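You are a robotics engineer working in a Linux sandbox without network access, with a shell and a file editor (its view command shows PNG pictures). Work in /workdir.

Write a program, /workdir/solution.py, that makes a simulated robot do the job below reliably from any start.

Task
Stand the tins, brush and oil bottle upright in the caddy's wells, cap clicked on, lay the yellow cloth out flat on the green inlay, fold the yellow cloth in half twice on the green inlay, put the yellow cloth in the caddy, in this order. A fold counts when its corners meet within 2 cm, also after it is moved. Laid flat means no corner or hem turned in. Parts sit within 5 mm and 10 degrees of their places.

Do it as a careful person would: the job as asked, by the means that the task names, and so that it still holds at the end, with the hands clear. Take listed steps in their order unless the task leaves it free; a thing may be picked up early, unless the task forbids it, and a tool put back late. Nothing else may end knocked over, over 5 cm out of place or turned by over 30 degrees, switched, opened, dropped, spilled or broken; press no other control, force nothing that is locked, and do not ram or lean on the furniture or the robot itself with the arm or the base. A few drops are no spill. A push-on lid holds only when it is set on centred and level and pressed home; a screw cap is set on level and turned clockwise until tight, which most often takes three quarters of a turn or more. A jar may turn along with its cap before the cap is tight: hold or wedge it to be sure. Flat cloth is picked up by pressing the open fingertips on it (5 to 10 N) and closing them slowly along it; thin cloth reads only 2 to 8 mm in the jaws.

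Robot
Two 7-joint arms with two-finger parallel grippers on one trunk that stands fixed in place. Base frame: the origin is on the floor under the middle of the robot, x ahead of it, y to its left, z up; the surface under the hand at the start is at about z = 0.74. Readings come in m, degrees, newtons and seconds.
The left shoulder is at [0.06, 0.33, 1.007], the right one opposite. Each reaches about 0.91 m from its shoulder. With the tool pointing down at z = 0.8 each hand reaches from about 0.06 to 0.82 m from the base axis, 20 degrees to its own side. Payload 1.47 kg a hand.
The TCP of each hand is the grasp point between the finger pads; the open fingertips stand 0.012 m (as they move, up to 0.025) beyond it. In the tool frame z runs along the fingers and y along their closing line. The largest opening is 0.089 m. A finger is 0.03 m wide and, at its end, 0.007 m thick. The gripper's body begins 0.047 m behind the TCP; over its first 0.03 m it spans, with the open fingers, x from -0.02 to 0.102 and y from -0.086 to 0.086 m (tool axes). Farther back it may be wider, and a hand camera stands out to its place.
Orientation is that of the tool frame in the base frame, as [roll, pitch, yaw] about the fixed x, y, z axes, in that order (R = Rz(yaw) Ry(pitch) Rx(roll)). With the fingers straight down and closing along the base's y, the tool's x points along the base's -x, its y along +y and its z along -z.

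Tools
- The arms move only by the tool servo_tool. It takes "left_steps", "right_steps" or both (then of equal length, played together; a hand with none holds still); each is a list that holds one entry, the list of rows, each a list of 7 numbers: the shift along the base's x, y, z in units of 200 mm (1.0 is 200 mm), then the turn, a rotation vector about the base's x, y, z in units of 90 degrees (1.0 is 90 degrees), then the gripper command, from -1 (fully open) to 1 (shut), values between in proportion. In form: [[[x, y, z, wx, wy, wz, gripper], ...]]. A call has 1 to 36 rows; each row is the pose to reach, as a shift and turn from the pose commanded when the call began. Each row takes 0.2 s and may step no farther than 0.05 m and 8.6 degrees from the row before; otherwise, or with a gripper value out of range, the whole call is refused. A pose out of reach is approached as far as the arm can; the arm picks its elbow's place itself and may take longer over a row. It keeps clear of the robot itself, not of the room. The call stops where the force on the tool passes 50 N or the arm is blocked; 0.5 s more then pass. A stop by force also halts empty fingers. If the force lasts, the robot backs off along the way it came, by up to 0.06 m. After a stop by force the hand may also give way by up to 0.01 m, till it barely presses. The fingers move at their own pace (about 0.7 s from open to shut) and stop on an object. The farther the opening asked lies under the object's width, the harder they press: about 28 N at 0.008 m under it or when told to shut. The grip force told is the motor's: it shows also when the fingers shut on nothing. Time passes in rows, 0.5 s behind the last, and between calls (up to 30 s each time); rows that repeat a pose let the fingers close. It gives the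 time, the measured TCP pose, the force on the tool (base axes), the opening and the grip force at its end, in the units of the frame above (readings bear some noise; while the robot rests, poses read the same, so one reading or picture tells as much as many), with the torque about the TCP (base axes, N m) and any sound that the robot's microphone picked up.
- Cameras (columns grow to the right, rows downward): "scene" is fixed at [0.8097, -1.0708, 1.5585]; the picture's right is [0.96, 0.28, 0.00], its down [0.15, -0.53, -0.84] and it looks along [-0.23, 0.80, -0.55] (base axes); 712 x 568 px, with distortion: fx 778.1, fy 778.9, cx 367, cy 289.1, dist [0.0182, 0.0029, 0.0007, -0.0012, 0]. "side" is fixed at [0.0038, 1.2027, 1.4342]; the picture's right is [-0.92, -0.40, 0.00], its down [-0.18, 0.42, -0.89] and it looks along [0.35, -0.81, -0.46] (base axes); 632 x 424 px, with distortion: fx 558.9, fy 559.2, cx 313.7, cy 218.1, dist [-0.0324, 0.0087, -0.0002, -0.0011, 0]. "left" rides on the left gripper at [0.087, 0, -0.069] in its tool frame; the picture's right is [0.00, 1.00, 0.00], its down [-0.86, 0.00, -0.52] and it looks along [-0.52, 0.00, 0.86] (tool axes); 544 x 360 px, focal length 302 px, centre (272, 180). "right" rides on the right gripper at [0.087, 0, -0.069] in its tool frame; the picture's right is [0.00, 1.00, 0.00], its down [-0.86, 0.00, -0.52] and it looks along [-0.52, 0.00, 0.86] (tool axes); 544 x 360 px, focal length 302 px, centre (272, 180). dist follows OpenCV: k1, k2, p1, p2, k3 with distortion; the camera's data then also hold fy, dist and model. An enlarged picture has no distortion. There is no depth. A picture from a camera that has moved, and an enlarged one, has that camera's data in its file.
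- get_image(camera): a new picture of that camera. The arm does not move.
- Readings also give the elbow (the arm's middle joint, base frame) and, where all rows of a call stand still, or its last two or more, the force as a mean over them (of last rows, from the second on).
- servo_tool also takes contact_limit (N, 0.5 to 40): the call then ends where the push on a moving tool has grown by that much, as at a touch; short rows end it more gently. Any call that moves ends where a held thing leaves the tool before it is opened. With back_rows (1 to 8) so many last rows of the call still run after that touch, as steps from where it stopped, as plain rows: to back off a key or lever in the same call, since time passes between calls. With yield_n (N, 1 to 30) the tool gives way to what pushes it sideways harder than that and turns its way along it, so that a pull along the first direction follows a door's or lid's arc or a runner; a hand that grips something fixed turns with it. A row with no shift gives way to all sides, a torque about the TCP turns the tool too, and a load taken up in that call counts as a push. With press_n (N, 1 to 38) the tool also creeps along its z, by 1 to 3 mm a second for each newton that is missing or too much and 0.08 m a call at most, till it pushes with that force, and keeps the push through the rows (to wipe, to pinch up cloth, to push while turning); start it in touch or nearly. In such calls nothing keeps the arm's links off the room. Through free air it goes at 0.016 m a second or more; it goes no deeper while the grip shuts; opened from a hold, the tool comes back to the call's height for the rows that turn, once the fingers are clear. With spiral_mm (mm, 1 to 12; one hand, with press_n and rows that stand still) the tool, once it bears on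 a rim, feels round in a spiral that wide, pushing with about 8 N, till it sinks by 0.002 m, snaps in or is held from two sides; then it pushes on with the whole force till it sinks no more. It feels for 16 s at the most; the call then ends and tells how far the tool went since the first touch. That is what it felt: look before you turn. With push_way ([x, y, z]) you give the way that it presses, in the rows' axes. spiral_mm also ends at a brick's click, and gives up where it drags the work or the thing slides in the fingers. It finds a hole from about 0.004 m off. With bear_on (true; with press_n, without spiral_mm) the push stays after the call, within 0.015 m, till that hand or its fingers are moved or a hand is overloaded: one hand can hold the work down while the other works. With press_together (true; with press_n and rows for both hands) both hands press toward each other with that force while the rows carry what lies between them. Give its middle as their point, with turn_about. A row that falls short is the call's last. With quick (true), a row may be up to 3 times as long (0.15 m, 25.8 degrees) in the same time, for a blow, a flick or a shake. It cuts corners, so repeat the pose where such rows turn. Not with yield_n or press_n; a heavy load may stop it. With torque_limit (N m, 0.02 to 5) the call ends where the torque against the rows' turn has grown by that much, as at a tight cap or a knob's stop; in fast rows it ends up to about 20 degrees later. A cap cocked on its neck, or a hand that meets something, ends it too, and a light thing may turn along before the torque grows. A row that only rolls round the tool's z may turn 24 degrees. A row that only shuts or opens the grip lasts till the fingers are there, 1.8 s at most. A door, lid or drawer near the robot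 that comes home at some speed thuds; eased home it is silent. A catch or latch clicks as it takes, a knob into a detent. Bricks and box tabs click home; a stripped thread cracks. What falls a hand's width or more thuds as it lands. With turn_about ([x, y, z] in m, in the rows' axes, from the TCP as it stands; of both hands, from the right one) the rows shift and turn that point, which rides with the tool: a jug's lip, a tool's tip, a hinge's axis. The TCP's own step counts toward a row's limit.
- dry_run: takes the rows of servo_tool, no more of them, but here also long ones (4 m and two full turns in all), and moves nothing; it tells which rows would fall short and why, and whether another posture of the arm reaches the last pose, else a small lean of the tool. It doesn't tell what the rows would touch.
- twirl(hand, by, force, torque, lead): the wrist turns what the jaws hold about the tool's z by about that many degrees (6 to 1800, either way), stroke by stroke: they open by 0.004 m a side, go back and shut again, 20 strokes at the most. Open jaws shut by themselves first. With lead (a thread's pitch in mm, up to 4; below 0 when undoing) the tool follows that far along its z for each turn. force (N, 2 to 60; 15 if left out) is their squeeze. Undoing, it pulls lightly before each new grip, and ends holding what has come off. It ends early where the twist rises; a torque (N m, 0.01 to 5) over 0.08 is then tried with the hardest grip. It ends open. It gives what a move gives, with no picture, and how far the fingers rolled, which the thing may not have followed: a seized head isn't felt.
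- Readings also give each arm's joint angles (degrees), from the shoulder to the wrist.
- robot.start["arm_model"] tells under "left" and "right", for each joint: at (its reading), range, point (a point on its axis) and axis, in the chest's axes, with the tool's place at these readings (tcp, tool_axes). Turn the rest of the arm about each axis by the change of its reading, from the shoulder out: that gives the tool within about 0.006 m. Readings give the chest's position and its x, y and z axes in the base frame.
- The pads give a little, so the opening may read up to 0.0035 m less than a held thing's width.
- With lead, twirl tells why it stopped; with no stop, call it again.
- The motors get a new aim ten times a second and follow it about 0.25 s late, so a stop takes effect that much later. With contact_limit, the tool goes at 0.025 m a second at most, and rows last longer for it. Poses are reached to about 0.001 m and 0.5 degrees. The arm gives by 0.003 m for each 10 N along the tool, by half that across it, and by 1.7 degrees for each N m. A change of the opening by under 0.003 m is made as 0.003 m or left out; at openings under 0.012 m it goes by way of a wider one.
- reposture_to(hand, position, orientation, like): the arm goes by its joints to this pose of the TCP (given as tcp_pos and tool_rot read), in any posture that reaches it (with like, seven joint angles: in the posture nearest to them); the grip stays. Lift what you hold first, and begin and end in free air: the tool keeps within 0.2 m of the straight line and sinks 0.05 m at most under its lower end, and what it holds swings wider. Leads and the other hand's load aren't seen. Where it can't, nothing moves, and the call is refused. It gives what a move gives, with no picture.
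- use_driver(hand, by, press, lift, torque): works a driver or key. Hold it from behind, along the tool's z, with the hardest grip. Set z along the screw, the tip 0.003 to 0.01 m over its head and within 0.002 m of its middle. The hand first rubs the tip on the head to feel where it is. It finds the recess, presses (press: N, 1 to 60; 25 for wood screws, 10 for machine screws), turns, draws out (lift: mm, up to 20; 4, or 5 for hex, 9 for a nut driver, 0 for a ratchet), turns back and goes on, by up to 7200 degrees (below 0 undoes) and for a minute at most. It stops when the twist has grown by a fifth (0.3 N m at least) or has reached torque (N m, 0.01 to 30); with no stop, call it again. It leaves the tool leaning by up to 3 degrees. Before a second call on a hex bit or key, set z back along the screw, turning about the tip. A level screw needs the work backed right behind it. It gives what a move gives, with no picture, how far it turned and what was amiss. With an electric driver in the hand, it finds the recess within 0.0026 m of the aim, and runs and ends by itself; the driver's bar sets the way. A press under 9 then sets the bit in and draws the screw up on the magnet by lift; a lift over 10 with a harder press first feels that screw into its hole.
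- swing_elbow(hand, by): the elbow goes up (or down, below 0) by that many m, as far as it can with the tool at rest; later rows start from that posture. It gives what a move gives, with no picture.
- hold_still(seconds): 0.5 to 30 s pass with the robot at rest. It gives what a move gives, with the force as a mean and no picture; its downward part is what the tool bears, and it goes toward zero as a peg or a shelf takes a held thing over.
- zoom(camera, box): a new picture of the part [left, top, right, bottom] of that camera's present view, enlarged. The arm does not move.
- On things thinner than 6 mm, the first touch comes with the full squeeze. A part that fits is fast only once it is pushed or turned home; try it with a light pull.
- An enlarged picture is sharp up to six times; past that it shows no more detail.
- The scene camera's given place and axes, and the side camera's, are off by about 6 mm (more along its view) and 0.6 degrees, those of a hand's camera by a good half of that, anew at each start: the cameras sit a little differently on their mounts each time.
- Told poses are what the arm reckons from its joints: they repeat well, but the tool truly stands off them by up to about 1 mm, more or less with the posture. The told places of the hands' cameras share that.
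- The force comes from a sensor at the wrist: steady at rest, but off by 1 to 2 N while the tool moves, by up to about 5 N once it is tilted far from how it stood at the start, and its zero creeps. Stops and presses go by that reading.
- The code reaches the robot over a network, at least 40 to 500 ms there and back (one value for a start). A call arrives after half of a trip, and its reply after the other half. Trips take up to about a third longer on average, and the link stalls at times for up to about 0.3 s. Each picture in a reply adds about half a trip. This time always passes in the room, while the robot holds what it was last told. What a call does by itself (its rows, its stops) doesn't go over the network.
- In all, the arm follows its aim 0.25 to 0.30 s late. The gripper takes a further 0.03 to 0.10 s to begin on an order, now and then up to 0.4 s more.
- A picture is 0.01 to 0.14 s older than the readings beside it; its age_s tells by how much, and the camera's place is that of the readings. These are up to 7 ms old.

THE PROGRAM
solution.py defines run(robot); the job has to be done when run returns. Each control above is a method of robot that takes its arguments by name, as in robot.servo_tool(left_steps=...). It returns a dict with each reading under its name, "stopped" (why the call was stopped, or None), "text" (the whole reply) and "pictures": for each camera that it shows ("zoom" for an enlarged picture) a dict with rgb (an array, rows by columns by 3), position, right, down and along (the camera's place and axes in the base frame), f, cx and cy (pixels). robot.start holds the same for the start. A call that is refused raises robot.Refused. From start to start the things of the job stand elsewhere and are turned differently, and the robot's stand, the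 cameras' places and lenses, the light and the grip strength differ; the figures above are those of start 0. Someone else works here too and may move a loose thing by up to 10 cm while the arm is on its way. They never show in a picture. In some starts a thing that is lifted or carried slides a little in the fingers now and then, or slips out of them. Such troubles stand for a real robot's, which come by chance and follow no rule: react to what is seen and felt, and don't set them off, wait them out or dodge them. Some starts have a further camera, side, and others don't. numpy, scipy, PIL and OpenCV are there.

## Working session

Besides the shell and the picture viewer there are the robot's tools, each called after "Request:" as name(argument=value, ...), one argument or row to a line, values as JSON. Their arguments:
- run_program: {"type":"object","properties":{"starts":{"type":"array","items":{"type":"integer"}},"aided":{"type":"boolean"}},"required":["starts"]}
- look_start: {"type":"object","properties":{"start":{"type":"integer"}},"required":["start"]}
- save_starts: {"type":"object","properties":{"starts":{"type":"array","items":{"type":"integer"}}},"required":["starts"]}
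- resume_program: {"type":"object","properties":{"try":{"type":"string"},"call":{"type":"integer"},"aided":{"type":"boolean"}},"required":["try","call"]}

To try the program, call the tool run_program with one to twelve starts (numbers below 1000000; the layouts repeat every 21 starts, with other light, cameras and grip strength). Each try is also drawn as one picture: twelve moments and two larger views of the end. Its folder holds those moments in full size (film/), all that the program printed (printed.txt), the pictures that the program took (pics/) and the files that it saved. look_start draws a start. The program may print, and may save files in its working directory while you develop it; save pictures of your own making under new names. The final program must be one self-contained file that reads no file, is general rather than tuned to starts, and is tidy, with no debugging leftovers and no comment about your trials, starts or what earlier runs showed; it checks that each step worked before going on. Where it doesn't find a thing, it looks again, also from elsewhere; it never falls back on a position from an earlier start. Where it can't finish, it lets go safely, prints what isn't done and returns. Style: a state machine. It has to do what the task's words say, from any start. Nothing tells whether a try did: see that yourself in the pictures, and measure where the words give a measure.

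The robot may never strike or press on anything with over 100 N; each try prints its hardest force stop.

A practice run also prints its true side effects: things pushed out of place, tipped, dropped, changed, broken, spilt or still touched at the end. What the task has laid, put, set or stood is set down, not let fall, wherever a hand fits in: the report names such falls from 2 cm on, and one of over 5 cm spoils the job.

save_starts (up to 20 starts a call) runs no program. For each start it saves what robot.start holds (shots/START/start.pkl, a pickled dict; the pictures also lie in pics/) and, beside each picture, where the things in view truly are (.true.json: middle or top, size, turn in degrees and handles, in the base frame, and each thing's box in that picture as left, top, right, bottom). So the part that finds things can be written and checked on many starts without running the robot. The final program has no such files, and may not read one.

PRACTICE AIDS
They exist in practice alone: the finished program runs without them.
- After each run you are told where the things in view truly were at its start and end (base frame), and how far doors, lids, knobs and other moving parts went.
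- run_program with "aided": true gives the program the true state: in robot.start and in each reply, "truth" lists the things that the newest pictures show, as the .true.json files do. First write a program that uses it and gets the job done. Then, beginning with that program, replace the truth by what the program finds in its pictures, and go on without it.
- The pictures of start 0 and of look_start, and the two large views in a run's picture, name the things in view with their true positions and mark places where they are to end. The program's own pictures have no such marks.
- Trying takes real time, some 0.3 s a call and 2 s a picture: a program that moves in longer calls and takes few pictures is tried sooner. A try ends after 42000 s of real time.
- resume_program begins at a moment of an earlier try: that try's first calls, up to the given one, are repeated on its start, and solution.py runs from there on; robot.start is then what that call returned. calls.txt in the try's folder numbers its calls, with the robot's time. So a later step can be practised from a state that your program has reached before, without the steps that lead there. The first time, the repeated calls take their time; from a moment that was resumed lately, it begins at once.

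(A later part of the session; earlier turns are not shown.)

View /tmp/a.png

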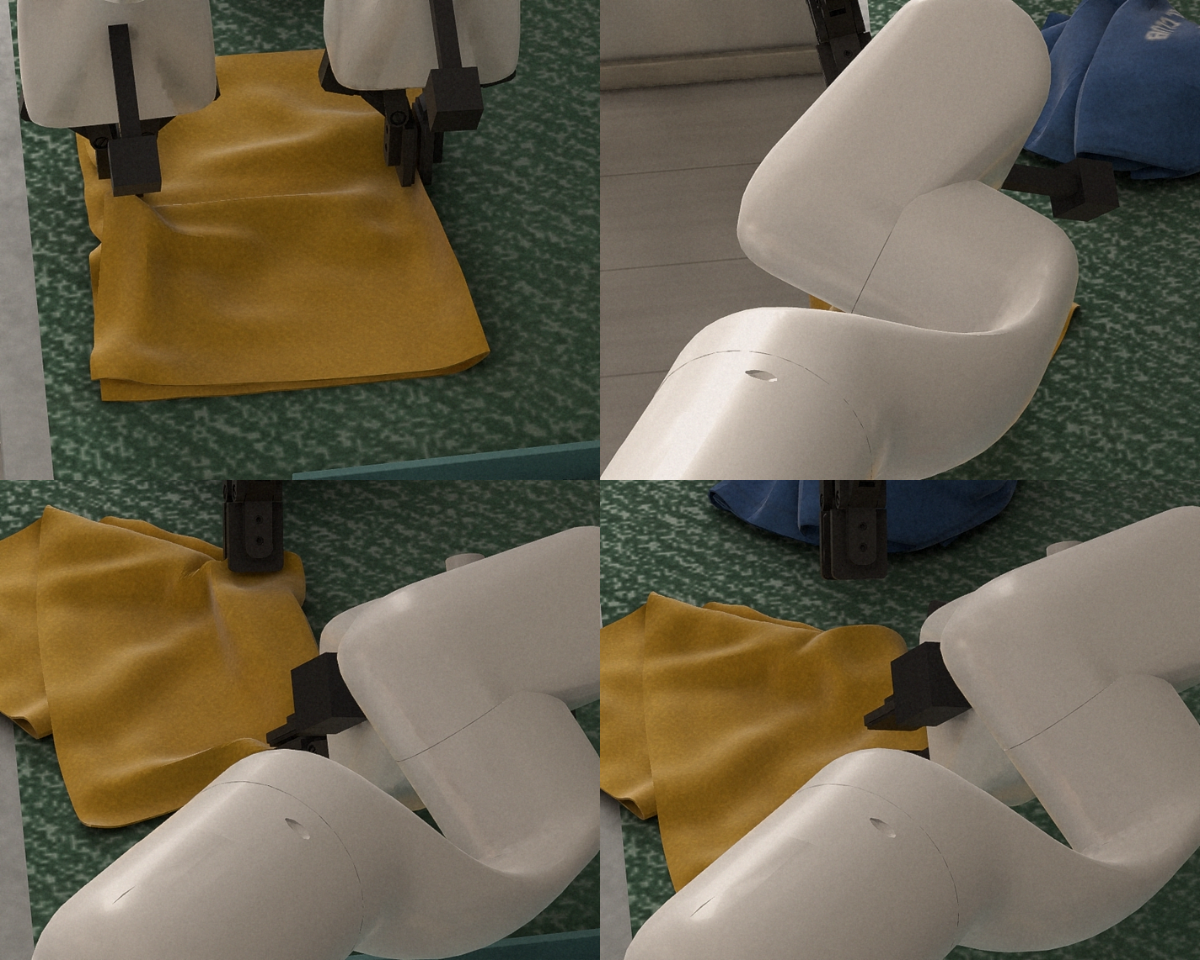

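```bash
cd /workdir; ls -l --time-style=+%m-%d_%H:%M dev/*.py | awk '{print $6,$7,$5}' | sort | column -c 200; grep -n "def \|\"\"\"" dev/old_folder.py dev/old_folder2.py | cut -c1-200
```

```text
dev/old_folder.py:12:def pinching(pinch, level, face, lean):
dev/old_folder.py:13:    """The pose whose fingertips rest on both sides of the pinch's point."""
dev/old_folder.py:21:def tip_of(q):
dev/old_folder.py:26:    def __init__(self, scout):
dev/old_folder.py:33:    def overview(self, xy):
dev/old_folder.py:39:    def find_inlay(self):
dev/old_folder.py:47:    def look(self, tag=''):
dev/old_folder.py:48:        """The cloth as it lies now, from as many places as it takes to see all of it."""
dev/old_folder.py:68:    def snap(self, tag):
dev/old_folder.py:76:    def stances(self, hand, pinch, turn=0.0, square=False):
dev/old_folder.py:77:        """Poses for a pinch with their costs, cheapest first; the hand has to be free to turn on by `turn`."""
dev/old_folder.py:89:    def pair(self, pinches, turn=0.0, square=False):
dev/old_folder.py:90:        """The best poses for two pinches, {hand: pinch}, that keep the arms apart: (cost, {hand: pose})."""
dev/old_folder.py:102:    def holds(self, hand):
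dev/old_folder.py:105:    def pinch(self, poses, press=7, drift=np.zeros(3), lift=0.025):
dev/old_folder.py:106:        """Presses the open fingertips on the cloth, shuts them slowly and lifts it a little."""
dev/old_folder.py:122:    def resting(self, hand, q, height, by=(0.0, 0.0), opening=0.0, level=None):
dev/old_folder.py:123:        """The pose with its tips shifted, and its lowest point at a height over the table."""
dev/old_folder.py:128:    def let_go(self, outwards, height, slide, level=None):
dev/old_folder.py:129:        """Opens the jaws just over the table and strokes the pinched bit outward with them."""
dev/old_folder.py:138:    def set_down(self, hands=HANDS):
dev/old_folder.py:139:        """Lowers whatever the hands hold onto the inlay, where they are, and lets go."""
dev/old_folder.py:143:    def jaws(self, tag, hands=HANDS):
dev/old_folder.py:150:    def corner_pinch(self, corner, toward):
dev/old_folder.py:151:        """A pinch in a corner that closes square to its side that leads toward another corner."""
dev/old_folder.py:158:    def choose(self, sheet):
dev/old_folder.py:159:        """The two corners to lift, the cloth's own that end a short side if they show: their poses, and the turn."""
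dev/old_folder.py:182:    def held(self, faces, x, height, span, y=None):
dev/old_folder.py:187:    def follow(self, way, **options):
dev/old_folder.py:192:    def draw_on(self, faces, span, hang, end, height):
dev/old_folder.py:193:        """Lets the hanging cloth down before the table's edge and draws it over that onto the inlay."""
dev/old_folder.py:201:    def spread(self, sheet):
dev/old_folder.py:202:        """Lifts the cloth by two corners, pulls it taut and draws it over the table's edge onto the inlay."""
dev/old_folder.py:224:    def is_flat(self, sheet):
dev/old_folder.py:231:    def fold(self, ends, length, opening, press, steer):
dev/old_folder.py:232:        """Pinches up the cloth at both ends of a line, so that its halves hang together, and draws them
dev/old_folder.py:233:        over the table's edge onto the inlay; with `steer`, on round a bend until the fold faces the caddy."""
dev/old_folder.py:253:        def held(xy, height, by):
dev/old_folder.py:279:    def fold_first(self, sheet):
dev/old_folder.py:283:    def fold_second(self, sheet):
dev/old_folder.py:289:    def stow(self, sheet):
dev/old_folder.py:290:        """Takes the folded cloth by the middle of its spine and draws it over the caddy's side into the tray."""
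dev/old_folder.py:304:        def over(y, height):
dev/old_folder.py:312:def logtips(self, tag):
dev/old_folder2.py:11:    def __init__(self, scout):
dev/old_folder2.py:18:    def corner_pinch(corner, toward):
dev/old_folder2.py:19:        """A pinch in a corner that closes square to its side that leads toward another corner."""
dev/old_folder2.py:26:    def corner_pairs(self, sheet):
dev/old_folder2.py:27:        """Corners for the left and the right hand, best the cloth's own that end a short side: [(score, a, b)]."""
dev/old_folder2.py:42:    def take_corners(self, sheet, xy):
dev/old_folder2.py:43:        """Pinches the cloth at the best two corners that can be reached and lifted; None if it isn't held."""
dev/old_folder2.py:61:    def fetch(self, sheet):
dev/old_folder2.py:62:        """Draws the cloth toward the near middle of the lane with one hand, so that other corners come in reach."""
dev/old_folder2.py:80:    def spread(self, sheet):
dev/old_folder2.py:81:        """Lifts the cloth by two corners, pulls it taut and draws it over the table's edge onto the inlay."""
dev/old_folder2.py:99:        def over(x, height):
dev/old_folder2.py:116:    def sweep(self, sheet, place):
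dev/old_folder2.py:117:        """Holds the cloth down with one hand and rubs outward over a place of its border with the other,
dev/old_folder2.py:118:        which rolls out a hem or corner that is turned up there."""
dev/old_folder2.py:139:    def settle(self, sheet):
dev/old_folder2.py:140:        """Presses the two far corners down, and draws the cloth by them till all of it is on the inlay."""
dev/old_folder2.py:157:    def fold(self, left, right, opening, force, hang, steer):
dev/old_folder2.py:158:        """Pinches up the cloth at both ends of a line, so that its halves hang together, and draws them
dev/old_folder2.py:159:        over the table's edge onto the inlay; with `steer`, on round a bend until the fold faces the caddy."""
dev/old_folder2.py:187:    def fold_first(self, sheet):
dev/old_folder2.py:192:    def fold_second(self, sheet):
dev/old_folder2.py:199:    def stow(self, sheet):
dev/old_folder2.py:200:        """Takes the folded cloth by the middle of its spine and draws it over the caddy's side into the tray."""
dev/old_folder2.py:217:    def in_tray(self):
dev/old_folder2.py:218:        """The cloth as it is seen in the caddy, if all of it lies in the tray."""bash: column: command not found
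```

```bash
cd /workdir; for d in $(ls runs | cut -c1-3 | uniq); do f=$(ls -d runs/${d}_* | head -1); n=$(ls -d runs/${d}_* | wc -l); echo "$d n=$n $(date -r $f/solution.py +%d_%H:%M 2>/dev/null) $(basename $f) $(grep -m1 -E '^JOB' $f/log.txt 2>/dev/null | cut -c1-150)"; done
```

```text
003 n=1  003_start17 
004 n=1 31_16:59 004_start0 
005 n=3 31_17:04 005_start0 
006 n=1 31_17:13 006_start0 
007 n=6 31_17:16 007_start0 
008 n=5 31_17:29 008_start10 
009 n=4 31_18:14 009_start0 
010 n=6 31_18:40 010_start1 
011 n=6 31_19:08 011_start1 
012 n=1 31_19:30 012_start1 
013 n=1 31_19:53 013_start1 
014 n=1 31_19:57 014_start1 
015 n=1 31_20:01 015_start1 
016 n=1 31_20:05 016_start1 
017 n=1 31_20:10 017_start1 
018 n=1 31_20:38 018_start1 
019 n=1 31_20:39 019_start1 
020 n=1 31_20:52 020_start1 
021 n=1 31_20:55 021_start1 
022 n=1 31_21:00 022_start1 
023 n=1 31_21:09 023_start5 
024 n=1 31_21:29 024_start5 
025 n=1 31_22:08 025_start5 
026 n=1 31_22:23 026_start5 
027 n=1 31_22:25 027_start5 
028 n=6 31_22:37 028_start12 
029 n=1 01_00:28 029_start5 
030 n=1 01_00:43 030_start9 JOB {'s': 9, 'do': '12'}
031 n=1 01_01:00 031_start12 JOB {'s': 12, 'do': '12'}
032 n=1 01_01:37 032_start12 JOB {'s': 12, 'do': 'qq1'}
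033 n=1 01_01:40 033_start12 JOB {'s': 12, 'do': '2', 'mode': 'drape'}
034 n=1 01_01:46 034_start12 JOB {'s': 12, 'do': '2', 'mode': 'trailer'}
035 n=1 01_01:53 035_start12 JOB {'s': 12, 'do': 'B'}
036 n=1 01_01:56 036_start12 JOB {'s': 12, 'do': 'aB', 'ch': 0.0045}
037 n=1 01_01:57 037_start12 JOB {'s': 12, 'do': '2', 'out': 0.09, 'lean': -15, 'dry': 1}
038 n=1 01_02:04 038_start12 JOB {'s': 12, 'trials': [(0.1545, 0.07, 10), (0.0515, 0.046, 10), (0.103, 0.055, 7)]}
039 n=1 01_02:11 039_start12 JOB {'s': 12, 'do': 'qqq', 'pulls': [0.008, 0.014, 0.024]}
040 n=1 01_02:14 040_start12 JOB {'s': 12, 'do': 'qq12'}
041 n=1 01_02:22 041_start9 JOB {'s': 9, 'do': 'qq12'}
042 n=1 01_02:34 042_start9 
043 n=1 01_02:48 043_start9 JOB {'s': 9, 'do': '2', 'end': (-15, -45), 'afar': 0.04}
044 n=1 01_02:57 044_start9 JOB {'s': 9, 'do': '2p', 'end': (-15, -15), 'afar': 0.04, 'lev': 0.006, 'stroke': 0.03}
045 n=1 01_03:03 045_start12 JOB {'s': 12, 'do': '2', 'end': (-15, -45), 'afar': 0.04}
046 n=1 01_03:13 046_start9 JOB {'s': 9, 'tests': [(0.13, 0.08, 0, 0.02, 4), (0.13, 0.92, 0, 0.03, 4), (0.13, 0.08, 0, 0.026, 7), (0.15, 0.92, 0, 0.04, 3)]}
047 n=1 01_03:23 047_start9 JOB {'s': 9, 'do': 's'}
048 n=12 01_03:44 048_start0 
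049 n=1 01_06:13 049_start9 JOB {'s': 9, 'do': 'l2ole'}
050 n=1 01_09:11 050_start9 JOB {'s': 9, 'do': 'l2ole'}
051 n=1 01_09:29 051_start9 JOB {'s': 9, 'do': 'le'}
052 n=1 01_09:34 052_start9 JOB {'s': 9, 'do': 'ble'}
053 n=1 01_09:35 053_start9 JOB {'s': 9, 'do': 'bbbble'}
054 n=1 01_09:36 054_start9 JOB {'s': 9, 'do': 'bbule'}
055 n=1 01_09:39 055_start9 JOB {'s': 9, 'do': 'l2ole'}
056 n=1 01_09:45 056_start9 JOB {'s': 9, 'do': ['l', {'w': 0.06, 'depth': 0.08}, 'g', 'l', 'g', 'l', 'g', 'l', 'e']}
057 n=1 01_09:58 057_start9 JOB {'s': 9, 'do': ['l', 'f'], 'w': 0.045, 'depth': 0.035}
058 n=1 01_10:02 058_start9 JOB {'s': 9, 'do': 'lglglglgle', 'w': 0.045, 'depth': 0.035}
059 n=1 01_10:18 059_start9 JOB {'s': 9, 'do': 'lstlplcl'}
060 n=3 01_17:24 060_start12 
061 n=12 01_18:14 061_start13 
062 n=1 01_20:37 062_start7 JOB None
063 n=1 01_21:04 063_start22 JOB None
064 n=1 01_21:40 064_start7 JOB {'run': '061_start7', 'call': 435, 'do': 'lvl', 'aim': 0.018, 'lean': 35, 'ins': (0.026, 0.026)}
```

```bash
cd /workdir; for d in 012 013 014 015 016 017 018 019 020 021 022 023 024 025 026 027; do f=$(ls -d runs/${d}_*); echo "== $f $(ls $f | tr '\n' ' ' | cut -c1-200)"; grep -vE "^#" $f/log.txt 2>/dev/null | grep -E "CLOTH|SHEET" | tail -3 | cut -c1-220; done; wc -l dev/cloth1.py dev/l?.py dev/m?.py dev/m1?.py
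```

```text
== runs/012_start1 calls.txt film.png k00_j_spiner.pkl k01_s_overtray.pkl k02_tray.pkl log.txt printed.txt solution.py 
   CLOTH overtray [[0.705, -0.225, 0.809], [0.694, -0.209, 0.809], [0.705, -0.192, 0.809], [0.68, -0.267, 0.825]] 0.1 0.977 sides [0.019 0.02  0.081 0.051]
== runs/013_start1 calls.txt film.png k00_j_spiner.pkl k01_s_hang.pkl k02_s_overtray.pkl k03_tray.pkl log.txt printed.txt solution.py 
   CLOTH hang [[0.546, 0.182, 0.741], [0.545, 0.173, 0.741], [0.53, 0.087, 0.793], [0.468, 0.057, 1.027]] 0.15 1.034 sides [0.009 0.102 0.244 0.322]
   CLOTH overtray [[0.62, 0.033, 0.741], [0.61, 0.026, 0.741], [0.532, -0.035, 0.776], [0.502, -0.046, 1.026]] 0.17 1.033 sides [0.012 0.105 0.252 0.318]
== runs/014_start1 calls.txt film.png k00_j_spiner.pkl k01_s_hang.pkl k02_s_overtray.pkl k03_tray.pkl log.txt printed.txt solution.py 
   CLOTH hang [[0.571, 0.219, 0.741], [0.569, 0.217, 0.741], [0.558, 0.225, 0.741], [0.495, 0.108, 0.932]] 0.22 0.932 sides [0.003 0.014 0.233 0.234]
   CLOTH overtray [[0.626, 0.125, 0.745], [0.631, 0.113, 0.748], [0.643, 0.097, 0.749], [0.603, -0.11, 0.934]] 0.22 0.934 sides [0.013 0.02  0.28  0.302]
== runs/015_start1 calls.txt film.png k00_j_spiner.pkl k01_s_hang.pkl k02_s_overtray.pkl k03_tray.pkl log.txt printed.txt solution.py 
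   CLOTH hang [[0.542, 0.166, 0.741], [0.533, 0.139, 0.741], [0.386, 0.118, 0.802], [0.449, 0.058, 0.997]] 0.17 1.034 sides [0.028 0.161 0.214 0.293]
   CLOTH overtray [[0.586, 0.088, 0.741], [0.567, 0.066, 0.741], [0.572, 0.004, 0.765], [0.53, -0.048, 0.969]] 0.19 1.005 sides [0.029 0.067 0.215 0.271]
== runs/016_start1 calls.txt film.png k00_j_spiner.pkl k01_s_hang.pkl k02_s_overtray.pkl k03_tray.pkl log.txt printed.txt solution.py 
   CLOTH hang [[0.56, 0.213, 0.741], [0.555, 0.206, 0.741], [0.543, 0.214, 0.742], [0.485, 0.106, 0.898]] 0.2 0.934 sides [0.009 0.014 0.198 0.204]
   CLOTH overtray [[0.602, 0.12, 0.741], [0.593, 0.121, 0.746], [0.609, 0.1, 0.749], [0.588, -0.089, 0.9]] 0.2 0.935 sides [0.01  0.027 0.243 0.263]
== runs/017_start1 calls.txt film.png k00_fold2.pkl log.txt printed.txt solution.py 
   CLOTH fold2 [[0.596, 0.116, 0.741], [0.566, 0.244, 0.756], [0.714, 0.197, 0.75], [0.722, 0.172, 0.741]] 0.3 0.781 sides [0.132 0.155 0.028 0.138]
== runs/018_start1 calls.txt film.png log.txt printed.txt solution.py 
== runs/019_start1 calls.txt film.png k00_j_closed0.055_7l.pkl k01_j_upl.pkl k02_j_closed0.07_7l.pkl k03_j_upl.pkl k04_j_closed0.055_4l.pkl k05_j_upl.pkl k06_j_closed0.055_12l.pkl k07_j_upl.pkl k08_j_closed0.07_12l.pkl 
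== runs/020_start1 calls.txt film.png k00_fold2.pkl log.txt printed.txt solution.py 
   CLOTH fold2 [[0.712, 0.189, 0.747], [0.715, 0.179, 0.754], [0.718, 0.186, 0.757], [0.712, 0.145, 0.741]] 0.26 0.777 sides [0.013 0.008 0.044 0.044]
== runs/021_start1 calls.txt film.png k00_j_before.pkl k01_j_dab1.pkl k02_j_dab2.pkl k03_j_wipe.pkl log.txt printed.txt solution.py 
== runs/022_start1 calls.txt film.png k00_fold2.pkl k01_j_spiner.pkl k02_s_lifted.pkl k03_s_wall.pkl k04_tray.pkl log.txt printed.txt solution.py 
   CLOTH fold2 [[0.73, 0.191, 0.748], [0.731, 0.179, 0.751], [0.738, 0.185, 0.756], [0.747, 0.156, 0.741]] 0.26 0.78 sides [0.012 0.01  0.034 0.04 ]
   CLOTH lifted [[0.758, 0.086, 0.747], [0.758, 0.067, 0.746], [0.764, 0.071, 0.748], [0.767, 0.051, 0.741]] 0.19 0.829 sides [0.019 0.007 0.021 0.037]
   CLOTH wall [[0.76, -0.006, 0.754], [0.76, -0.023, 0.77], [0.766, -0.019, 0.772], [0.767, -0.026, 0.758]] 0.21 0.837 sides [0.023 0.007 0.016 0.022]
== runs/023_start5 calls.txt film.png k00_fold_first.pkl k01_j_foldl.pkl k02_j_foldr.pkl k03_fold_second.pkl k04_j_foldl.pkl k05_j_foldr.pkl k06_stow.pkl k07_j_spiner.pkl k08_tray.pkl log.txt printed.txt solution.py 
   CLOTH fold_first [[0.505, -0.173, 0.741], [0.496, 0.122, 0.743], [0.896, 0.127, 0.769], [0.912, -0.142, 0.741]] 0.98 0.769 sides [0.295 0.401 0.271 0.408]
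   CLOTH fold_second [[0.481, -0.141, 0.749], [0.484, 0.154, 0.745], [0.487, 0.159, 0.746], [0.486, -0.135, 0.745]] 0.51 0.753 sides [0.295 0.006 0.294 0.009]
   CLOTH stow [[0.597, 0.021, 0.741], [0.601, 0.032, 0.747], [0.608, 0.047, 0.745], [0.603, 0.019, 0.742]] 0.26 0.762 sides [0.013 0.017 0.029 0.006]
== runs/024_start5 calls.txt film.png k00_round.pkl k01_j_pl.pkl k02_s_far.pkl k03_round.pkl k04_j_pl.pkl k05_s_far.pkl k06_round.pkl k07_j_pl.pkl k08_round.pkl k09_j_pl.pkl k10_round.pkl log.txt printed.txt solution.py
   CLOTH round [[0.47, -0.141, 0.741], [0.472, 0.15, 0.741], [0.866, 0.109, 0.752], [0.82, -0.178, 0.741]] 0.9 0.764 sides [0.291 0.396 0.291 0.352]
   CLOTH round [[0.792, -0.132, 0.743], [0.829, 0.151, 0.745], [0.46, 0.149, 0.746], [0.474, -0.146, 0.752]] 0.91 0.765 sides [0.285 0.369 0.295 0.318]
   CLOTH round [[0.446, -0.139, 0.741], [0.452, 0.156, 0.741], [0.825, 0.152, 0.747], [0.804, -0.142, 0.751]] 0.93 0.755 sides [0.295 0.373 0.295 0.358]
== runs/025_start5 calls.txt film.png k00_round.pkl log.txt printed.txt solution.py 
   CLOTH round [[0.446, -0.139, 0.741], [0.452, 0.156, 0.741], [0.825, 0.152, 0.747], [0.804, -0.142, 0.751]] 0.93 0.755 sides [0.295 0.373 0.295 0.358]
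== runs/026_start5 calls.txt film.png k00_round.pkl k01_round.pkl log.txt printed.txt solution.py 
   CLOTH round [[0.446, -0.139, 0.741], [0.452, 0.156, 0.741], [0.825, 0.152, 0.747], [0.804, -0.142, 0.751]] 0.93 0.755 sides [0.295 0.373 0.295 0.358]
   CLOTH round [[0.457, -0.141, 0.741], [0.462, 0.154, 0.741], [0.829, 0.153, 0.745], [0.823, -0.131, 0.756]] 0.93 0.756 sides [0.295 0.367 0.284 0.366]
== runs/027_start5 calls.txt film.png k00_round.pkl k01_round.pkl log.txt printed.txt solution.py 
   CLOTH round [[0.446, -0.139, 0.741], [0.452, 0.156, 0.741], [0.825, 0.152, 0.747], [0.804, -0.142, 0.751]] 0.93 0.755 sides [0.295 0.373 0.295 0.358]
   CLOTH round [[0.477, -0.153, 0.741], [0.455, 0.142, 0.741], [0.858, 0.156, 0.754], [0.866, -0.136, 0.741]] 0.96 0.756 sides [0.296 0.403 0.292 0.389]
  122 dev/cloth1.py
   30 dev/l1.py
   24 dev/l2.py
   19 dev/l3.py
   22 dev/l4.py
   47 dev/l5.py
    8 dev/l6.py
   35 dev/l7.py
   32 dev/l8.py
   22 dev/ld.py
   10 dev/lf.py
   27 dev/lg.py
   23 dev/lh.py
   18 dev/li.py
   28 dev/lq.py
   17 dev/ls.py
   28 dev/m1.py
    8 dev/m2.py
   49 dev/m3.py
   37 dev/m4.py
   37 dev/m5.py
   19 dev/m6.py
   26 dev/m7.py
   13 dev/m8.py
   54 dev/m9.py
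   11 dev/ma.py
    5 dev/mb.py
    9 dev/mc.py
   16 dev/md.py
   44 dev/m10.py
   80 dev/m11.py
   12 dev/m12.py
   21 dev/m13.py
   32 dev/m14.py
  985 total
```

```bash
cd /workdir; cat dev/cloth1.py | cut -c1-220; for f in runs/00[4-9]_* runs/01[01]_*; do echo "== $f"; grep -vE "^#" $f/log.txt 2>/dev/null | grep -E "CLOTH" | grep -iE "fold" | tail -3 | cut -c1-200; done
```

```text
TZ=0.74
def pinching(point, face, lean, opening, lift=0.0):
    q = pose((0, 0, 0), face, lean, opening)
    heel = -0.0147 * np.clip(lean / 8, -1, 1)
    q[:3] = at(point, TZ + lift) - axes(q) @ [heel, 0, tip_length(opening)]
    return q

class C1:
    def __init__(s,robot):
        s.A=Arms(robot); s.E=Eyes(s.A); truth0(robot); s.k=0
        if 'green inlayT' not in TRUTH: s.E.look('scene')
        s.x0,s.y0=np.array(TRUTH['green inlayT']['top'][:2])-[0.28,0.355]
        s.yc=s.y0+0.19
        x0,y0=s.x0,s.y0
        # obstacles: t-shirt and caddy as spheres
        P=[(x0+0.186+dx,y0+0.51+dy,0.76,0.045) for dx in (-0.06,0,0.06) for dy in (-0.04,0.02,0.07)]
        P+=[(x0+0.115+dx,y0-0.02,0.756,0.011) for dx in np.arange(0,0.251,0.0125)]
        P=np.array(P); s.obst=(P[:,:3],P[:,3])
    def look(s,tag=''):
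        A=s.A
        L=viewing([s.x0+0.15,s.yc,TZ],0.48); R=pose([0.42,s.y0-0.12,1.0],0,0)
        A.go({'left':[moved(A.pose('left'),z=max(0.9,A.pose('left')[2])),L],'right':[moved(A.pose('right'),z=max(0.9,A.pose('right')[2])),R]})
        v=s.E.look('left'); c=logcloth(tag)
        plan=Plan((s.x0-0.08,s.y0-0.12),(s.x0+0.5,s.y0+0.5),0.001)
        im,ok=plan.lay(v,TZ+0.002); r,g,b,i=shares(im)
        m=ndimage.binary_fill_holes(pieces(opened((r-b>0.25)&(r>g)&ok,2))[0])
        o=plan.place(outline(m))
        z=s.E.zoom('left',v,np.array([at(o.min(0)-0.015,TZ),at(o.max(0)+0.015,TZ)]))
        _pickle.dump((v.__dict__,z.__dict__,TRUTH['yellow cloth'],(s.x0,s.y0)),open(f'top{s.k:02d}.pkl','wb')); s.k+=1
        return plan,m,o,c
    def options(s,h,point,way,w,turn=(0,15,-15,30,-30,45,-45,60,-60,90)):
        out=[]
        for d in turn:
            for flip in (90,-90):
                face=outward(h,point); face=face+wrap(way+d+flip-face)
                for lean in (0,10,-10,15,-15,20,25,30,35,40,45,50):
                    q=pinching(point,face,lean,w)
                    if not (in_reach(h,q) and in_reach(h,moved(q,(0,0,0.1)))) or abs(face-outward(h,q))>135: continue
                    if gap_between(hand_spheres(q),s.obst)<0.003: continue
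                    out.append((abs(d)/30+abs(lean)/25+abs(face-outward(h,q))/300,q,arm_spheres(h,q)))
        return sorted(out,key=lambda o:o[0])[:40]
    def plan(s,G,w=0.03,**k):
        best=None
        for a,b in (G,G[::-1]):
            line=wrap(azimuth(a[0]-b[0])-90)
            if abs(line)>115: continue
            for cl,ql,sl in s.options('left',*a,w,**k):
                for cr,qr,sr in s.options('right',*b,w,**k):
                    c=cl+cr+abs(line)/60
                    if best and c>=best[0]: break
                    gap=gap_between(sl,sr)
                    if gap<0.012: continue
                    c+=max(0,0.05-gap)*20
                    if not best or c<best[0]: best=(c,{'left':ql,'right':qr})
        return best
    def pinch(s,Q,press=7):
        A=s.A
        A.go({h:[moved(q,(0,0,0.13)),moved(q,(0,0,0.03)),moved(q,(0,0,0.008))] for h,q in Q.items()})
        A.move({h:[moved(A.pose(h),(0,0,0.0002*k),opening=q[6]*(1-k/4)) for k in (0,1,2,3,4,4)] for h,q in Q.items()},press_n=press,push_way=[0,0,-1])
    def lift_lay(s):
        A=s.A
        Q={h:A.pose(h) for h in HANDS}
        line=Q['left'][:2]-Q['right'][:2]; turn=-wrap(azimuth(line)-90); d=min(norm(line),0.40)
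        def form(x,z,d):
            return {h:reaching(h,pose([x,s.yc+SIDE[h]*d/2,z],np.clip(Q[h][3]+turn,-125,125),0,0)) for h in HANDS}
        d=max(d-0.03,0.2)
        F=form(s.x0+0.2,1.08,d)
        A.go({h:[moved(Q[h],(0,0,0.10)),F[h]] for h in HANDS})
        log('widths',A.width('left'),A.width('right'))
        A.move({h:[moved(A.pose(h),(0,SIDE[h]*(0.48-d)/2,0))] for h in HANDS},contact_limit=3,step=0.02)
        tips={h:A.pose(h)[:3]+A.frame(h)[:,2]*0.02 for h in HANDS}
        d=norm(tips['left']-tips['right']); log('TAUT',d,A.force('left'),A.force('right'))
        s.E.look('scene'); logcloth('taut'); log(tips)
        d-=0.008
        hang=0.385 if d<0.31 else 0.31
        def tipform(x,z,d):
            F=form(x,z,d)
            for h in HANDS:
                for _ in range(2):
                    tip=np.array([x,s.yc+SIDE[h]*d/2,z]); F[h][:3]=tip-axes(F[h])[:,2]*0.024; F[h]=reaching(h,F[h])
            return F
        xe=s.x0+0.025
        W=[tipform(xe+hang+0.03,TZ+hang+0.02,d)]*3+[tipform(xe+hang-0.04,TZ+hang-0.03,d)]+[tipform(xe+(hang-0.04)*a,TZ+0.008+(hang-0.04)*a,d) for a in (0.75,0.5,0.25,0.08)]+[tipform(xe,TZ+0.006,d)]
        A.go({h:[w[h] for w in W] for h in HANDS},step=0.04)
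        s.E.look('scene'); logcloth('down')
        s.release()
    def release(s,hands=HANDS):
        A=s.A
        A.move({h:[moved(A.pose(h),(0,0,0.001),opening=0.015),moved(A.pose(h),(0,0,0.002),opening=0.03),moved(A.pose(h),(0,0,0.003),opening=0.03),moved(A.pose(h),(0,0,0.01),opening=0.03),moved(A.pose(h),(0,0,0.05),openin
    def flatten(s,rounds=5):
        for it in range(rounds+1):
            plan,m,o,c=s.look(f'round{it}')
            sides=np.linalg.norm(c-np.roll(c,-1,0),axis=1); area=m.sum()*1e-6
            log('AREA',area)
            short=[k for k in range(4) if k%2==0]
            if TRUTH['yellow cloth']['lies_open']>0.97 and abs((c[0]-c[1])[1])>0.2 and min(sides[0],sides[2])>0.265 and min(sides[1],sides[3])>0.365: return True
            if it==rounds: return False
            mid=plan.place(np.argwhere(m).mean(0))
            def inward(p):
                idx=np.argwhere(m); xy=plan.place(idx); near=xy[np.linalg.norm(xy-p,axis=1)<0.03]
                return unit(near.mean(0)-p)
            hull=o[cv2.convexHull((o*1000).astype(np.float32),returnPoints=False)[:,0]]
            cand=[]
            for k in range(4):
                dist=np.linalg.norm(o-c[k,:2],axis=1); p=o[np.argmin(dist)]
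                frac=(np.linalg.norm(plan.place(np.argwhere(m))-p,axis=1)<0.025).sum()*1e-6/(np.pi*0.025**2)
                if dist.min()<0.01 and frac<0.36: cand.append((k,p))
            log('visible',[k for k,p in cand])
            cand+=[(None,p) for p in hull[::2]]
            pairs=[]
            for (i,p),(j,q) in itertools.combinations(cand,2):
                sc=norm(p-q)*4+(i is not None)+(j is not None)
                if i is not None and j is not None: sc+=1+(2 if {i,j} in ({0,1},{2,3}) else 1 if (i-j)%2 else 0)-(p[0]+q[0])
                if norm(p-q)>0.13: pairs.append((sc,i,j,p,q))
            pairs.sort(key=lambda x:-x[0])
            for sc,i,j,p,q in pairs[:15]:
                G=[(x+inward(x)*(0.012 if k is not None else 0.012),azimuth(inward(x))) for k,x in ((i,p),(j,q))]
                best=s.plan(G)
                if best: break
            log('PICK',i,j,p,q,best)
            s.pinch(best[1]); s.lift_lay()
== runs/004_start0
== runs/005_start0
== runs/005_start4
== runs/005_start9
== runs/006_start0
== runs/007_start0
== runs/007_start1
== runs/007_start15
== runs/007_start3
== runs/007_start7
== runs/007_start9
== runs/008_start10
== runs/008_start14
== runs/008_start17
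== runs/008_start2
== runs/008_start6
== runs/009_start0
== runs/009_start10
== runs/009_start14
== runs/009_start5
== runs/010_start1
== runs/010_start10
== runs/010_start14
== runs/010_start15
== runs/010_start20
== runs/010_start5
== runs/011_start1
   CLOTH fold_first [[0.627, 0.01, 0.741], [0.627, 0.299, 0.748], [0.634, 0.305, 0.753], [0.626, 0.01, 0.759]] 0.49 0.759 sides [0.289 0.01  0.295 0.018]
   CLOTH folded [[0.576, 0.206, 0.741], [0.572, 0.202, 0.741], [0.561, 0.21, 0.741], [0.578, 0.205, 0.758]] 0.26 0.761 sides [0.006 0.014 0.025 0.017]
   CLOTH fold_second [[0.557, 0.202, 0.742], [0.554, 0.199, 0.741], [0.544, 0.207, 0.741], [0.56, 0.2, 0.758]] 0.26 0.76 sides [0.004 0.013 0.024 0.016]
== runs/011_start10
== runs/011_start14
== runs/011_start15
== runs/011_start20
== runs/011_start5
   CLOTH fold_first [[0.471, -0.139, 0.748], [0.476, 0.154, 0.746], [0.476, 0.158, 0.745], [0.478, -0.136, 0.745]] 0.52 0.748 sides [0.293 0.004 0.294 0.008]
   CLOTH folded [[0.524, -0.174, 0.741], [0.498, -0.161, 0.742], [0.412, 0.017, 0.714], [0.41, -0.046, 0.733]] 0.31 0.764 sides [0.029 0.2   0.066 0.172]
   CLOTH fold_second [[0.543, -0.174, 0.741], [0.518, -0.161, 0.743], [0.413, 0.02, 0.737], [0.425, -0.045, 0.741]] 0.34 0.762 sides [0.028 0.209 0.066 0.175]
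```

```bash
cd /workdir; cat dev/m11.py dev/m12.py dev/m13.py | cut -c1-240; for d in 049 050 051 052 053 054 055 056 057 058 059; do f=$(ls -d runs/${d}_*); echo "== $f"; grep -vE "^#" $f/log.txt | grep -E "JOB|SHEET|PINCH" | sed -e 's/ short .*| open/ open/' | cut -c1-200; done
```

```text
P=dict(off=0.003,afar=0.04,w2=0.07,tip=15,wide=0.02,depth=0.035,w=0.045,f=10,lev=0.008)
def fold_second(self, sheet):
    near, y = self.inlay.near, self.inlay.right + 0.24
    far_end, near_end = sheet.point(1, 0.5), sheet.point(0, 0.5)
    line = unit(far_end - near_end); off=P['off']*across(line)
    hold = self.take_line(far_end - P['afar'] * line+off, near_end + 0.018 * line+off, P['w2'], 10, np.array([near - 0.01, y]), 0.16)
    for height in (0.16, 0.05):
        self.carry([hold.at((near - 0.09, y), height, back=15)] * 2, step=0.025)
    way=[hold.at((near + x, y), height, back=15) for x, height in ((0.01, 0.036), (0.094, 0.025), (0.155, 0.02))]
    self.carry(way+[self.lowered(way[-1], 0.008)], step=0.02)
    logcloth2(self, 'straight')
def release(F,hands=HANDS):
    A=F.arms
    if P['tip']!=15:
        qs={h:A.pose(h) for h in hands}
        A.move({h:[resting(h,by_tip(h,tip_of(q),q[3],q[4:6]+(15-P['tip'],0)),F.room.table+P['lev'])]*4 for h,q in qs.items()})
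    A.move({h:[moved(A.pose(h),opening=P['wide'])]*2 for h in hands})
    A.move({h:[moved(A.pose(h),0.05*UP)] for h in hands},step=0.015)
def edge_on(F,tag,sheet):
    F.scout.park('left'); m=at(sheet.point(1,0.2),0.745)
    F.scout.travel({'right':viewing(m,0.2,-90,58)},0.04); v=F.eyes.look('right')
    z=F.eyes.zoom('right',v,np.array([m+(a,b,c) for a in (-0.09,0.03) for b in (-0.045,0.16) for c in (-0.005,0.025)]))
    im=np.ascontiguousarray(z.rgb[::-1,::-1,::-1]); cv2.imwrite(tag+'.png',cv2.resize(im,(900,int(900*im.shape[0]/im.shape[1])))); log('REL',TRUTH['yellow cloth']['top_z'])
def spread_of(F,tag):
    F.arms.call('get_image',camera='scene'); c=np.array(TRUTH['yellow cloth']['own_corners'])*1000
    log('RES',tag,(c-c.mean(0)).round().astype(int).tolist(),'MAX',round(np.linalg.norm(c[:,None]-c[None],axis=2).max()),'w',F.arms.width('right'),'top',TRUTH['yellow cloth']['top_z'])
def regrasp(F,sheet):
    A=F.arms; table=F.room.table; F.scout.park('left')
    spine=sheet.point(1,0.5); way=unit(sheet.point(0,0.5)-spine); w=P['w']
    _,q=F.stances('right',Pinch(spine+(P['depth']-w/2)*way,azimuth(way),w),-90)[0]
    spread_of(F,'before')
    F.approach({'right':q}); F.pinch({'right':q},P['f'],at(way*w/2,0),0.012); spread_of(F,'pinched')
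    F.carry([{'right':by_tip('right',at(spine+(P['depth']+d)*way,table+z),q[3],q[4:6])} for d,z in ((-0.005,0.06),(-0.04,0.06),(-0.06,0.025),(-0.065,0.012))],step=0.015)
    spread_of(F,'hauled'); release(F,['right'])
Folder.fold_second=fold_second
def run(robot):
    v=job(); P.update(v); log('JOB',v)
    J,A,F=lab(robot,*SETUPS[v['s']]); A.opening={h:0.0 if A.width(h)<0.015 else A.width(h) for h in HANDS}; n=0
    for step in v['do']:
        if isinstance(step,dict): P.update(step); log('RES',step)
        if step=='l': sheet=F.look()
        if step=='2': F.fold_second(sheet)
        if step=='o': release(F)
        if step=='e': edge_on(F,f'edge{n}',sheet); n+=1
        if step=='g': regrasp(F,sheet)
        if step=='t': log('tray',F.in_tray() is not None)
def film(F,sheet,tag):
    A=F.arms; table=F.room.table; h='left'
    spine=sheet.point(1,0.1); way=unit(sheet.point(0,0.1)-spine); w=P['w']
    q=pinching(Pinch(spine+(P['depth']-w/2)*way,azimuth(way),w),table,azimuth(way)%360-90,0)
    spread_of(F,'before'); m=at(sheet.point(1,0.0),0.748)
    F.scout.travel({'right':viewing(m,0.25,-90,60)},0.04); v=F.eyes.look('right'); ims=[]
    def shot():
        z=F.eyes.zoom('right',v,np.array([m+(a,0,c) for a in (-0.06,0.025) for c in (-0.012,0.032)]))
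        im=cv2.resize(np.ascontiguousarray(z.rgb[::-1,::-1,::-1]),(480,280)); cv2.putText(im,f"{A.width(h)*1000:.1f} {A.pose(h)[4]:.1f}",(5,20),0,0.6,(255,255,255),1); ims.append(im)
    F.approach({h:q}); shot(); reading=F.press({h:q},P['f']); shot()
    q=A.pose(h); tilt0=q[4:6]@way; H=(w+0.007)*np.sin(np.radians(tilt0)); log('RES tilt',tilt0,H)
    inner=tip_of(q)[:2]+way*w/2
    for o in P.get('steps',(0.036,0.028,0.02,0.013,0.0)):
        q=A.pose(h); t=np.degrees(np.arcsin(min(0.4,H/(o+0.007)))) if P.get('prog') else tilt0
        n=moved(q,opening=o); n[4:6]+=(t-q[4:6]@way)*way
        n[:2]+=inner-way*o/2-tip_of(n)[:2]
        A.move({h:[q+(n-q)*k for k in (0.5,1,1)]},press_n=reading,push_way=DOWN); shot()
    A.move({h:[A.pose(h)]*3},press_n=3,push_way=DOWN)
    A.move({h:[moved(A.pose(h),0.012*UP)]},step=0.005); shot()
    A.move({h:[moved(A.pose(h),at(-0.02*way,0.02))]},step=0.01); shot(); spread_of(F,'lifted')
    while len(ims)%3: ims.append(ims[0]*0)
    cv2.imwrite(tag+'.png',np.vstack([np.hstack(ims[k:k+3]) for k in range(0,len(ims),3)]))
_run=run
def run(robot):
    v=job(); P.update(v); log('JOB',v)
    J,A,F=lab(robot,*SETUPS[v['s']]); A.opening={h:0.0 if A.width(h)<0.015 else A.width(h) for h in HANDS}; n=0
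    for step in v['do']:
        if isinstance(step,dict): P.update(step); log('RES',step)
        if step=='l': sheet=F.look()
        if step=='2': F.fold_second(sheet)
        if step=='o': release(F)
        if step=='e': edge_on(F,f'edge{n}',sheet); n+=1
        if step=='f': film(F,sheet,f'pinch{n}'); n+=1
        if step=='g': regrasp(F,sheet)
def run(robot):
    v=job(); log('JOB',v)
    J,A,F=lab(robot,*SETUPS[v['s']]); A.opening={h:0.0 if A.width(h)<0.015 else A.width(h) for h in HANDS}; n=0
    J.scout.eyes.grey['right']=np.array([128.,128,128]) if 0 else J.scout.eyes.grey.get('right')
    if J.scout.eyes.grey['right'] is None: del J.scout.eyes.grey['right']
    for step in v['do']:
        if step=='l': sheet=F.look()
        if step=='2': F.fold_second(sheet)
        if step=='s': F.scout.park('left'); F.stow(sheet)
        if step=='t': log('tray',F.in_tray() is not None)
        if step=='p': log('doubled',sheet.doubled); F.shake_out(sheet)
        if step=='c': F.spread(sheet); log('turned',F.turned_over,F.crosswise)
def run(robot):
    t=[x for x in robot.start['truth'] if 'caddy' in x['name'] and 'top' in x]
    truth0(robot)
    c=[x for x in robot.start['truth'] if x['name']=='yellow cloth'][0]
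    cad=[x for x in robot.start['truth'] if 'caddy' in x['name']][0]
    p=np.array(cad.get('centre') or cad.get('top'))
    s=min(SETUPS,key=lambda s:norm(np.array(SETUPS[s][0][:2])-p[:2])); log('setup',s)
    J,A,F=lab(robot,*SETUPS[s])
    sheet=F.look()
    for k in range(12):
        pt=sheet.middle+0.03*heading(k*67)
        q=F.stances('left',Pinch(pt,k*15,0.046),0,F.OFFS)[0][1]
        F.scout.travel({'left':moved(q,0.03*UP)},height=0.03)
        F.pinch({'left':q},7,lift=0.02)
        st=lambda:f"{A.width('left')*1000:.1f}:{float(A.read('left','finger_force')):.0f}"
        o=[st()]
        if A.read('left','finger_force')<26:
            A.move({'left':[moved(A.pose('left'),opening=0.0035)]}); o.append(st())
            A.move({'left':[moved(A.pose('left'),opening=0.0)]}); o.append(st())
        print(' '.join(o),end=' | ')
        F.set_down(['left'])
== runs/049_start9
JOB {'s': 9, 'do': 'l2ole'}
   SHEET k0 area 0.513 L [209, 208] W [298, 300] open 0.5 c [[23, 343, 1], [28, 48, 1], [29, 44, 0], [26, 341, 0]] pairs [4, 4, 295, 297, 299, 293]
   PINCH 10 [0.0036, 0.0039] [[1.546, 0.0, 0.0, 0.07], [1.546, 35.987, 0.971, 0.07]]
== runs/050_start9
JOB {'s': 9, 'do': 'l2ole'}
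   SHEET k0 area 0.513 L [209, 208] W [297, 300] open 0.5 c [[23, 343, 1], [28, 48, 1], [29, 44, 0], [26, 341, 0]] pairs [4, 4, 295, 297, 299, 293]
   PINCH 10 [0.0108, 0.0039] [[1.541, -17.993, -0.484, 0.07], [1.541, 5.998, 0.161, 0.07]]
== runs/051_start9
JOB {'s': 9, 'do': 'le'}
== runs/052_start9
JOB {'s': 9, 'do': 'ble'}
== runs/053_start9
JOB {'s': 9, 'do': 'bbbble'}
== runs/054_start9
JOB {'s': 9, 'do': 'bbule'}
   SHEET k0 area 0.262 L [206, 209] W [155, 152] open 0.26 c [[99, 210, 7], [108, 205, 0], [95, 219, 2], [103, 205, 5]] pairs [7, 19, 12, 16, 11, 7]
== runs/055_start9
JOB {'s': 9, 'do': 'l2ole'}
   SHEET k0 area 0.513 L [209, 209] W [298, 300] open 0.5 c [[23, 343, 1], [28, 48, 1], [29, 44, 0], [26, 341, 0]] pairs [4, 4, 295, 297, 299, 293]
   PINCH 10 [0.0036, 0.0045] [[1.519, -17.994, -0.477, 0.07], [1.519, 5.998, 0.159, 0.07]]
   SHEET k1 area 0.259 L [148, 152] W [212, 208] open 0.25 c [[43, 145, 5], [60, 143, 0], [52, 140, 1], [48, 146, 4]] pairs [5, 9, 18, 8, 11, 13]
== runs/056_start9
JOB {'s': 9, 'do': ['l', {'w': 0.06, 'depth': 0.08}, 'g', 'l', 'g', 'l', 'g', 'l', 'e']}
   SHEET k0 area 0.260 L [148, 152] W [213, 208] open 0.25 c [[43, 145, 5], [60, 143, 0], [52, 140, 1], [48, 146, 4]] pairs [5, 9, 18, 8, 11, 13]
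   PINCH 10 [0.0108] [[91.56, -0.0, 0.0, 0.06]]
   SHEET k1 area 0.218 L [138, 152] W [188, 182] open 0.25 c [[81, 178, 3], [52, 140, 1], [58, 141, 7], [61, 151, 17]] pairs [36, 9, 48, 14, 44, 21]
   PINCH 10 [0.0069] [[91.693, -0.0, 0.0, 0.06]]
   SHEET k2 area 0.061 L [59, 80] W [155, 151] open 0.25 c [[154, 177, 4], [68, 152, 2], [155, 143, 8], [147, 156, 16]] pairs [25, 88, 90, 17, 34, 80]
   PINCH 10 [0.0141] [[98.085, -0.0, 0.0, 0.06]]
   SHEET k3 area 0.076 L [57, 82] W [148, 174] open 0.24 c [[208, 195, 5], [112, 160, 2], [202, 162, 6], [187, 179, 12]] pairs [27, 90, 102, 23, 34, 78]
== runs/057_start9
JOB {'s': 9, 'do': ['l', 'f'], 'w': 0.045, 'depth': 0.035}
   SHEET k0 area 0.260 L [148, 152] W [213, 208] open 0.25 c [[43, 145, 5], [60, 143, 0], [52, 140, 1], [48, 146, 4]] pairs [5, 9, 18, 8, 11, 13]
== runs/058_start9
JOB {'s': 9, 'do': 'lglglglgle', 'w': 0.045, 'depth': 0.035}
   SHEET k0 area 0.260 L [148, 152] W [213, 208] open 0.25 c [[43, 145, 5], [60, 143, 0], [52, 140, 1], [48, 146, 4]] pairs [5, 9, 18, 8, 11, 13]
   PINCH 10 [0.0108] [[91.463, -0.0, 0.0, 0.045]]
   SHEET k1 area 0.258 L [150, 150] W [213, 207] open 0.25 c [[91, 154, 9], [99, 151, 0], [91, 149, 3], [93, 154, 7]] pairs [3, 9, 12, 7, 8, 10]
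   PINCH 10 [0.0108] [[87.067, 0.0, 0.0, 0.045]]
   SHEET k2 area 0.247 L [146, 143] W [207, 206] open 0.26 c [[137, 160, 9], [141, 156, 0], [133, 155, 3], [140, 160, 7]] pairs [4, 9, 11, 9, 9, 8]
   PINCH 10 [0.0108] [[82.24, 0.0, 0.0, 0.045]]
   SHEET k3 area 0.261 L [154, 151] W [212, 207] open 0.26 c [[183, 159, 9], [186, 157, 0], [178, 156, 3], [185, 160, 7]] pairs [3, 9, 10, 9, 8, 8]
   PINCH 10 [0.0099] [[79.934, 2.097, 11.815, 0.045]]
   SHEET k4 area 0.263 L [156, 151] W [211, 208] open 0.26 c [[230, 154, 8], [228, 153, 0], [220, 153, 3], [231, 156, 7]] pairs [2, 9, 8, 12, 11, 8]
== runs/059_start9
JOB {'s': 9, 'do': 'lstlplcl'}
   SHEET k0 area 0.260 L [148, 152] W [213, 208] open 0.25 c [[43, 145, 5], [60, 143, 0], [52, 140, 1], [48, 146, 4]] pairs [5, 9, 18, 8, 11, 13]
   PINCH 10 [0.0108] [[91.467, -0.0, 0.0, 0.045]]
   SHEET k1 area 0.260 L [207, 212] W [155, 148] open 0.26 c [[145, -42, 12], [148, -37, 5], [148, -27, 9], [148, -42, 11]] pairs [3, 11, 9, 15, 16, 8]
   SHEET k2 area 0.274 L [207, 214] W [165, 153] open 0.26 c [[145, -42, 12], [148, -37, 5], [148, -27, 9], [148, -42, 11]] pairs [3, 11, 9, 15, 16, 8]
   PINCH 4 [0.0021] [[36.71, 0.0, 0.0, 0.03]]
```

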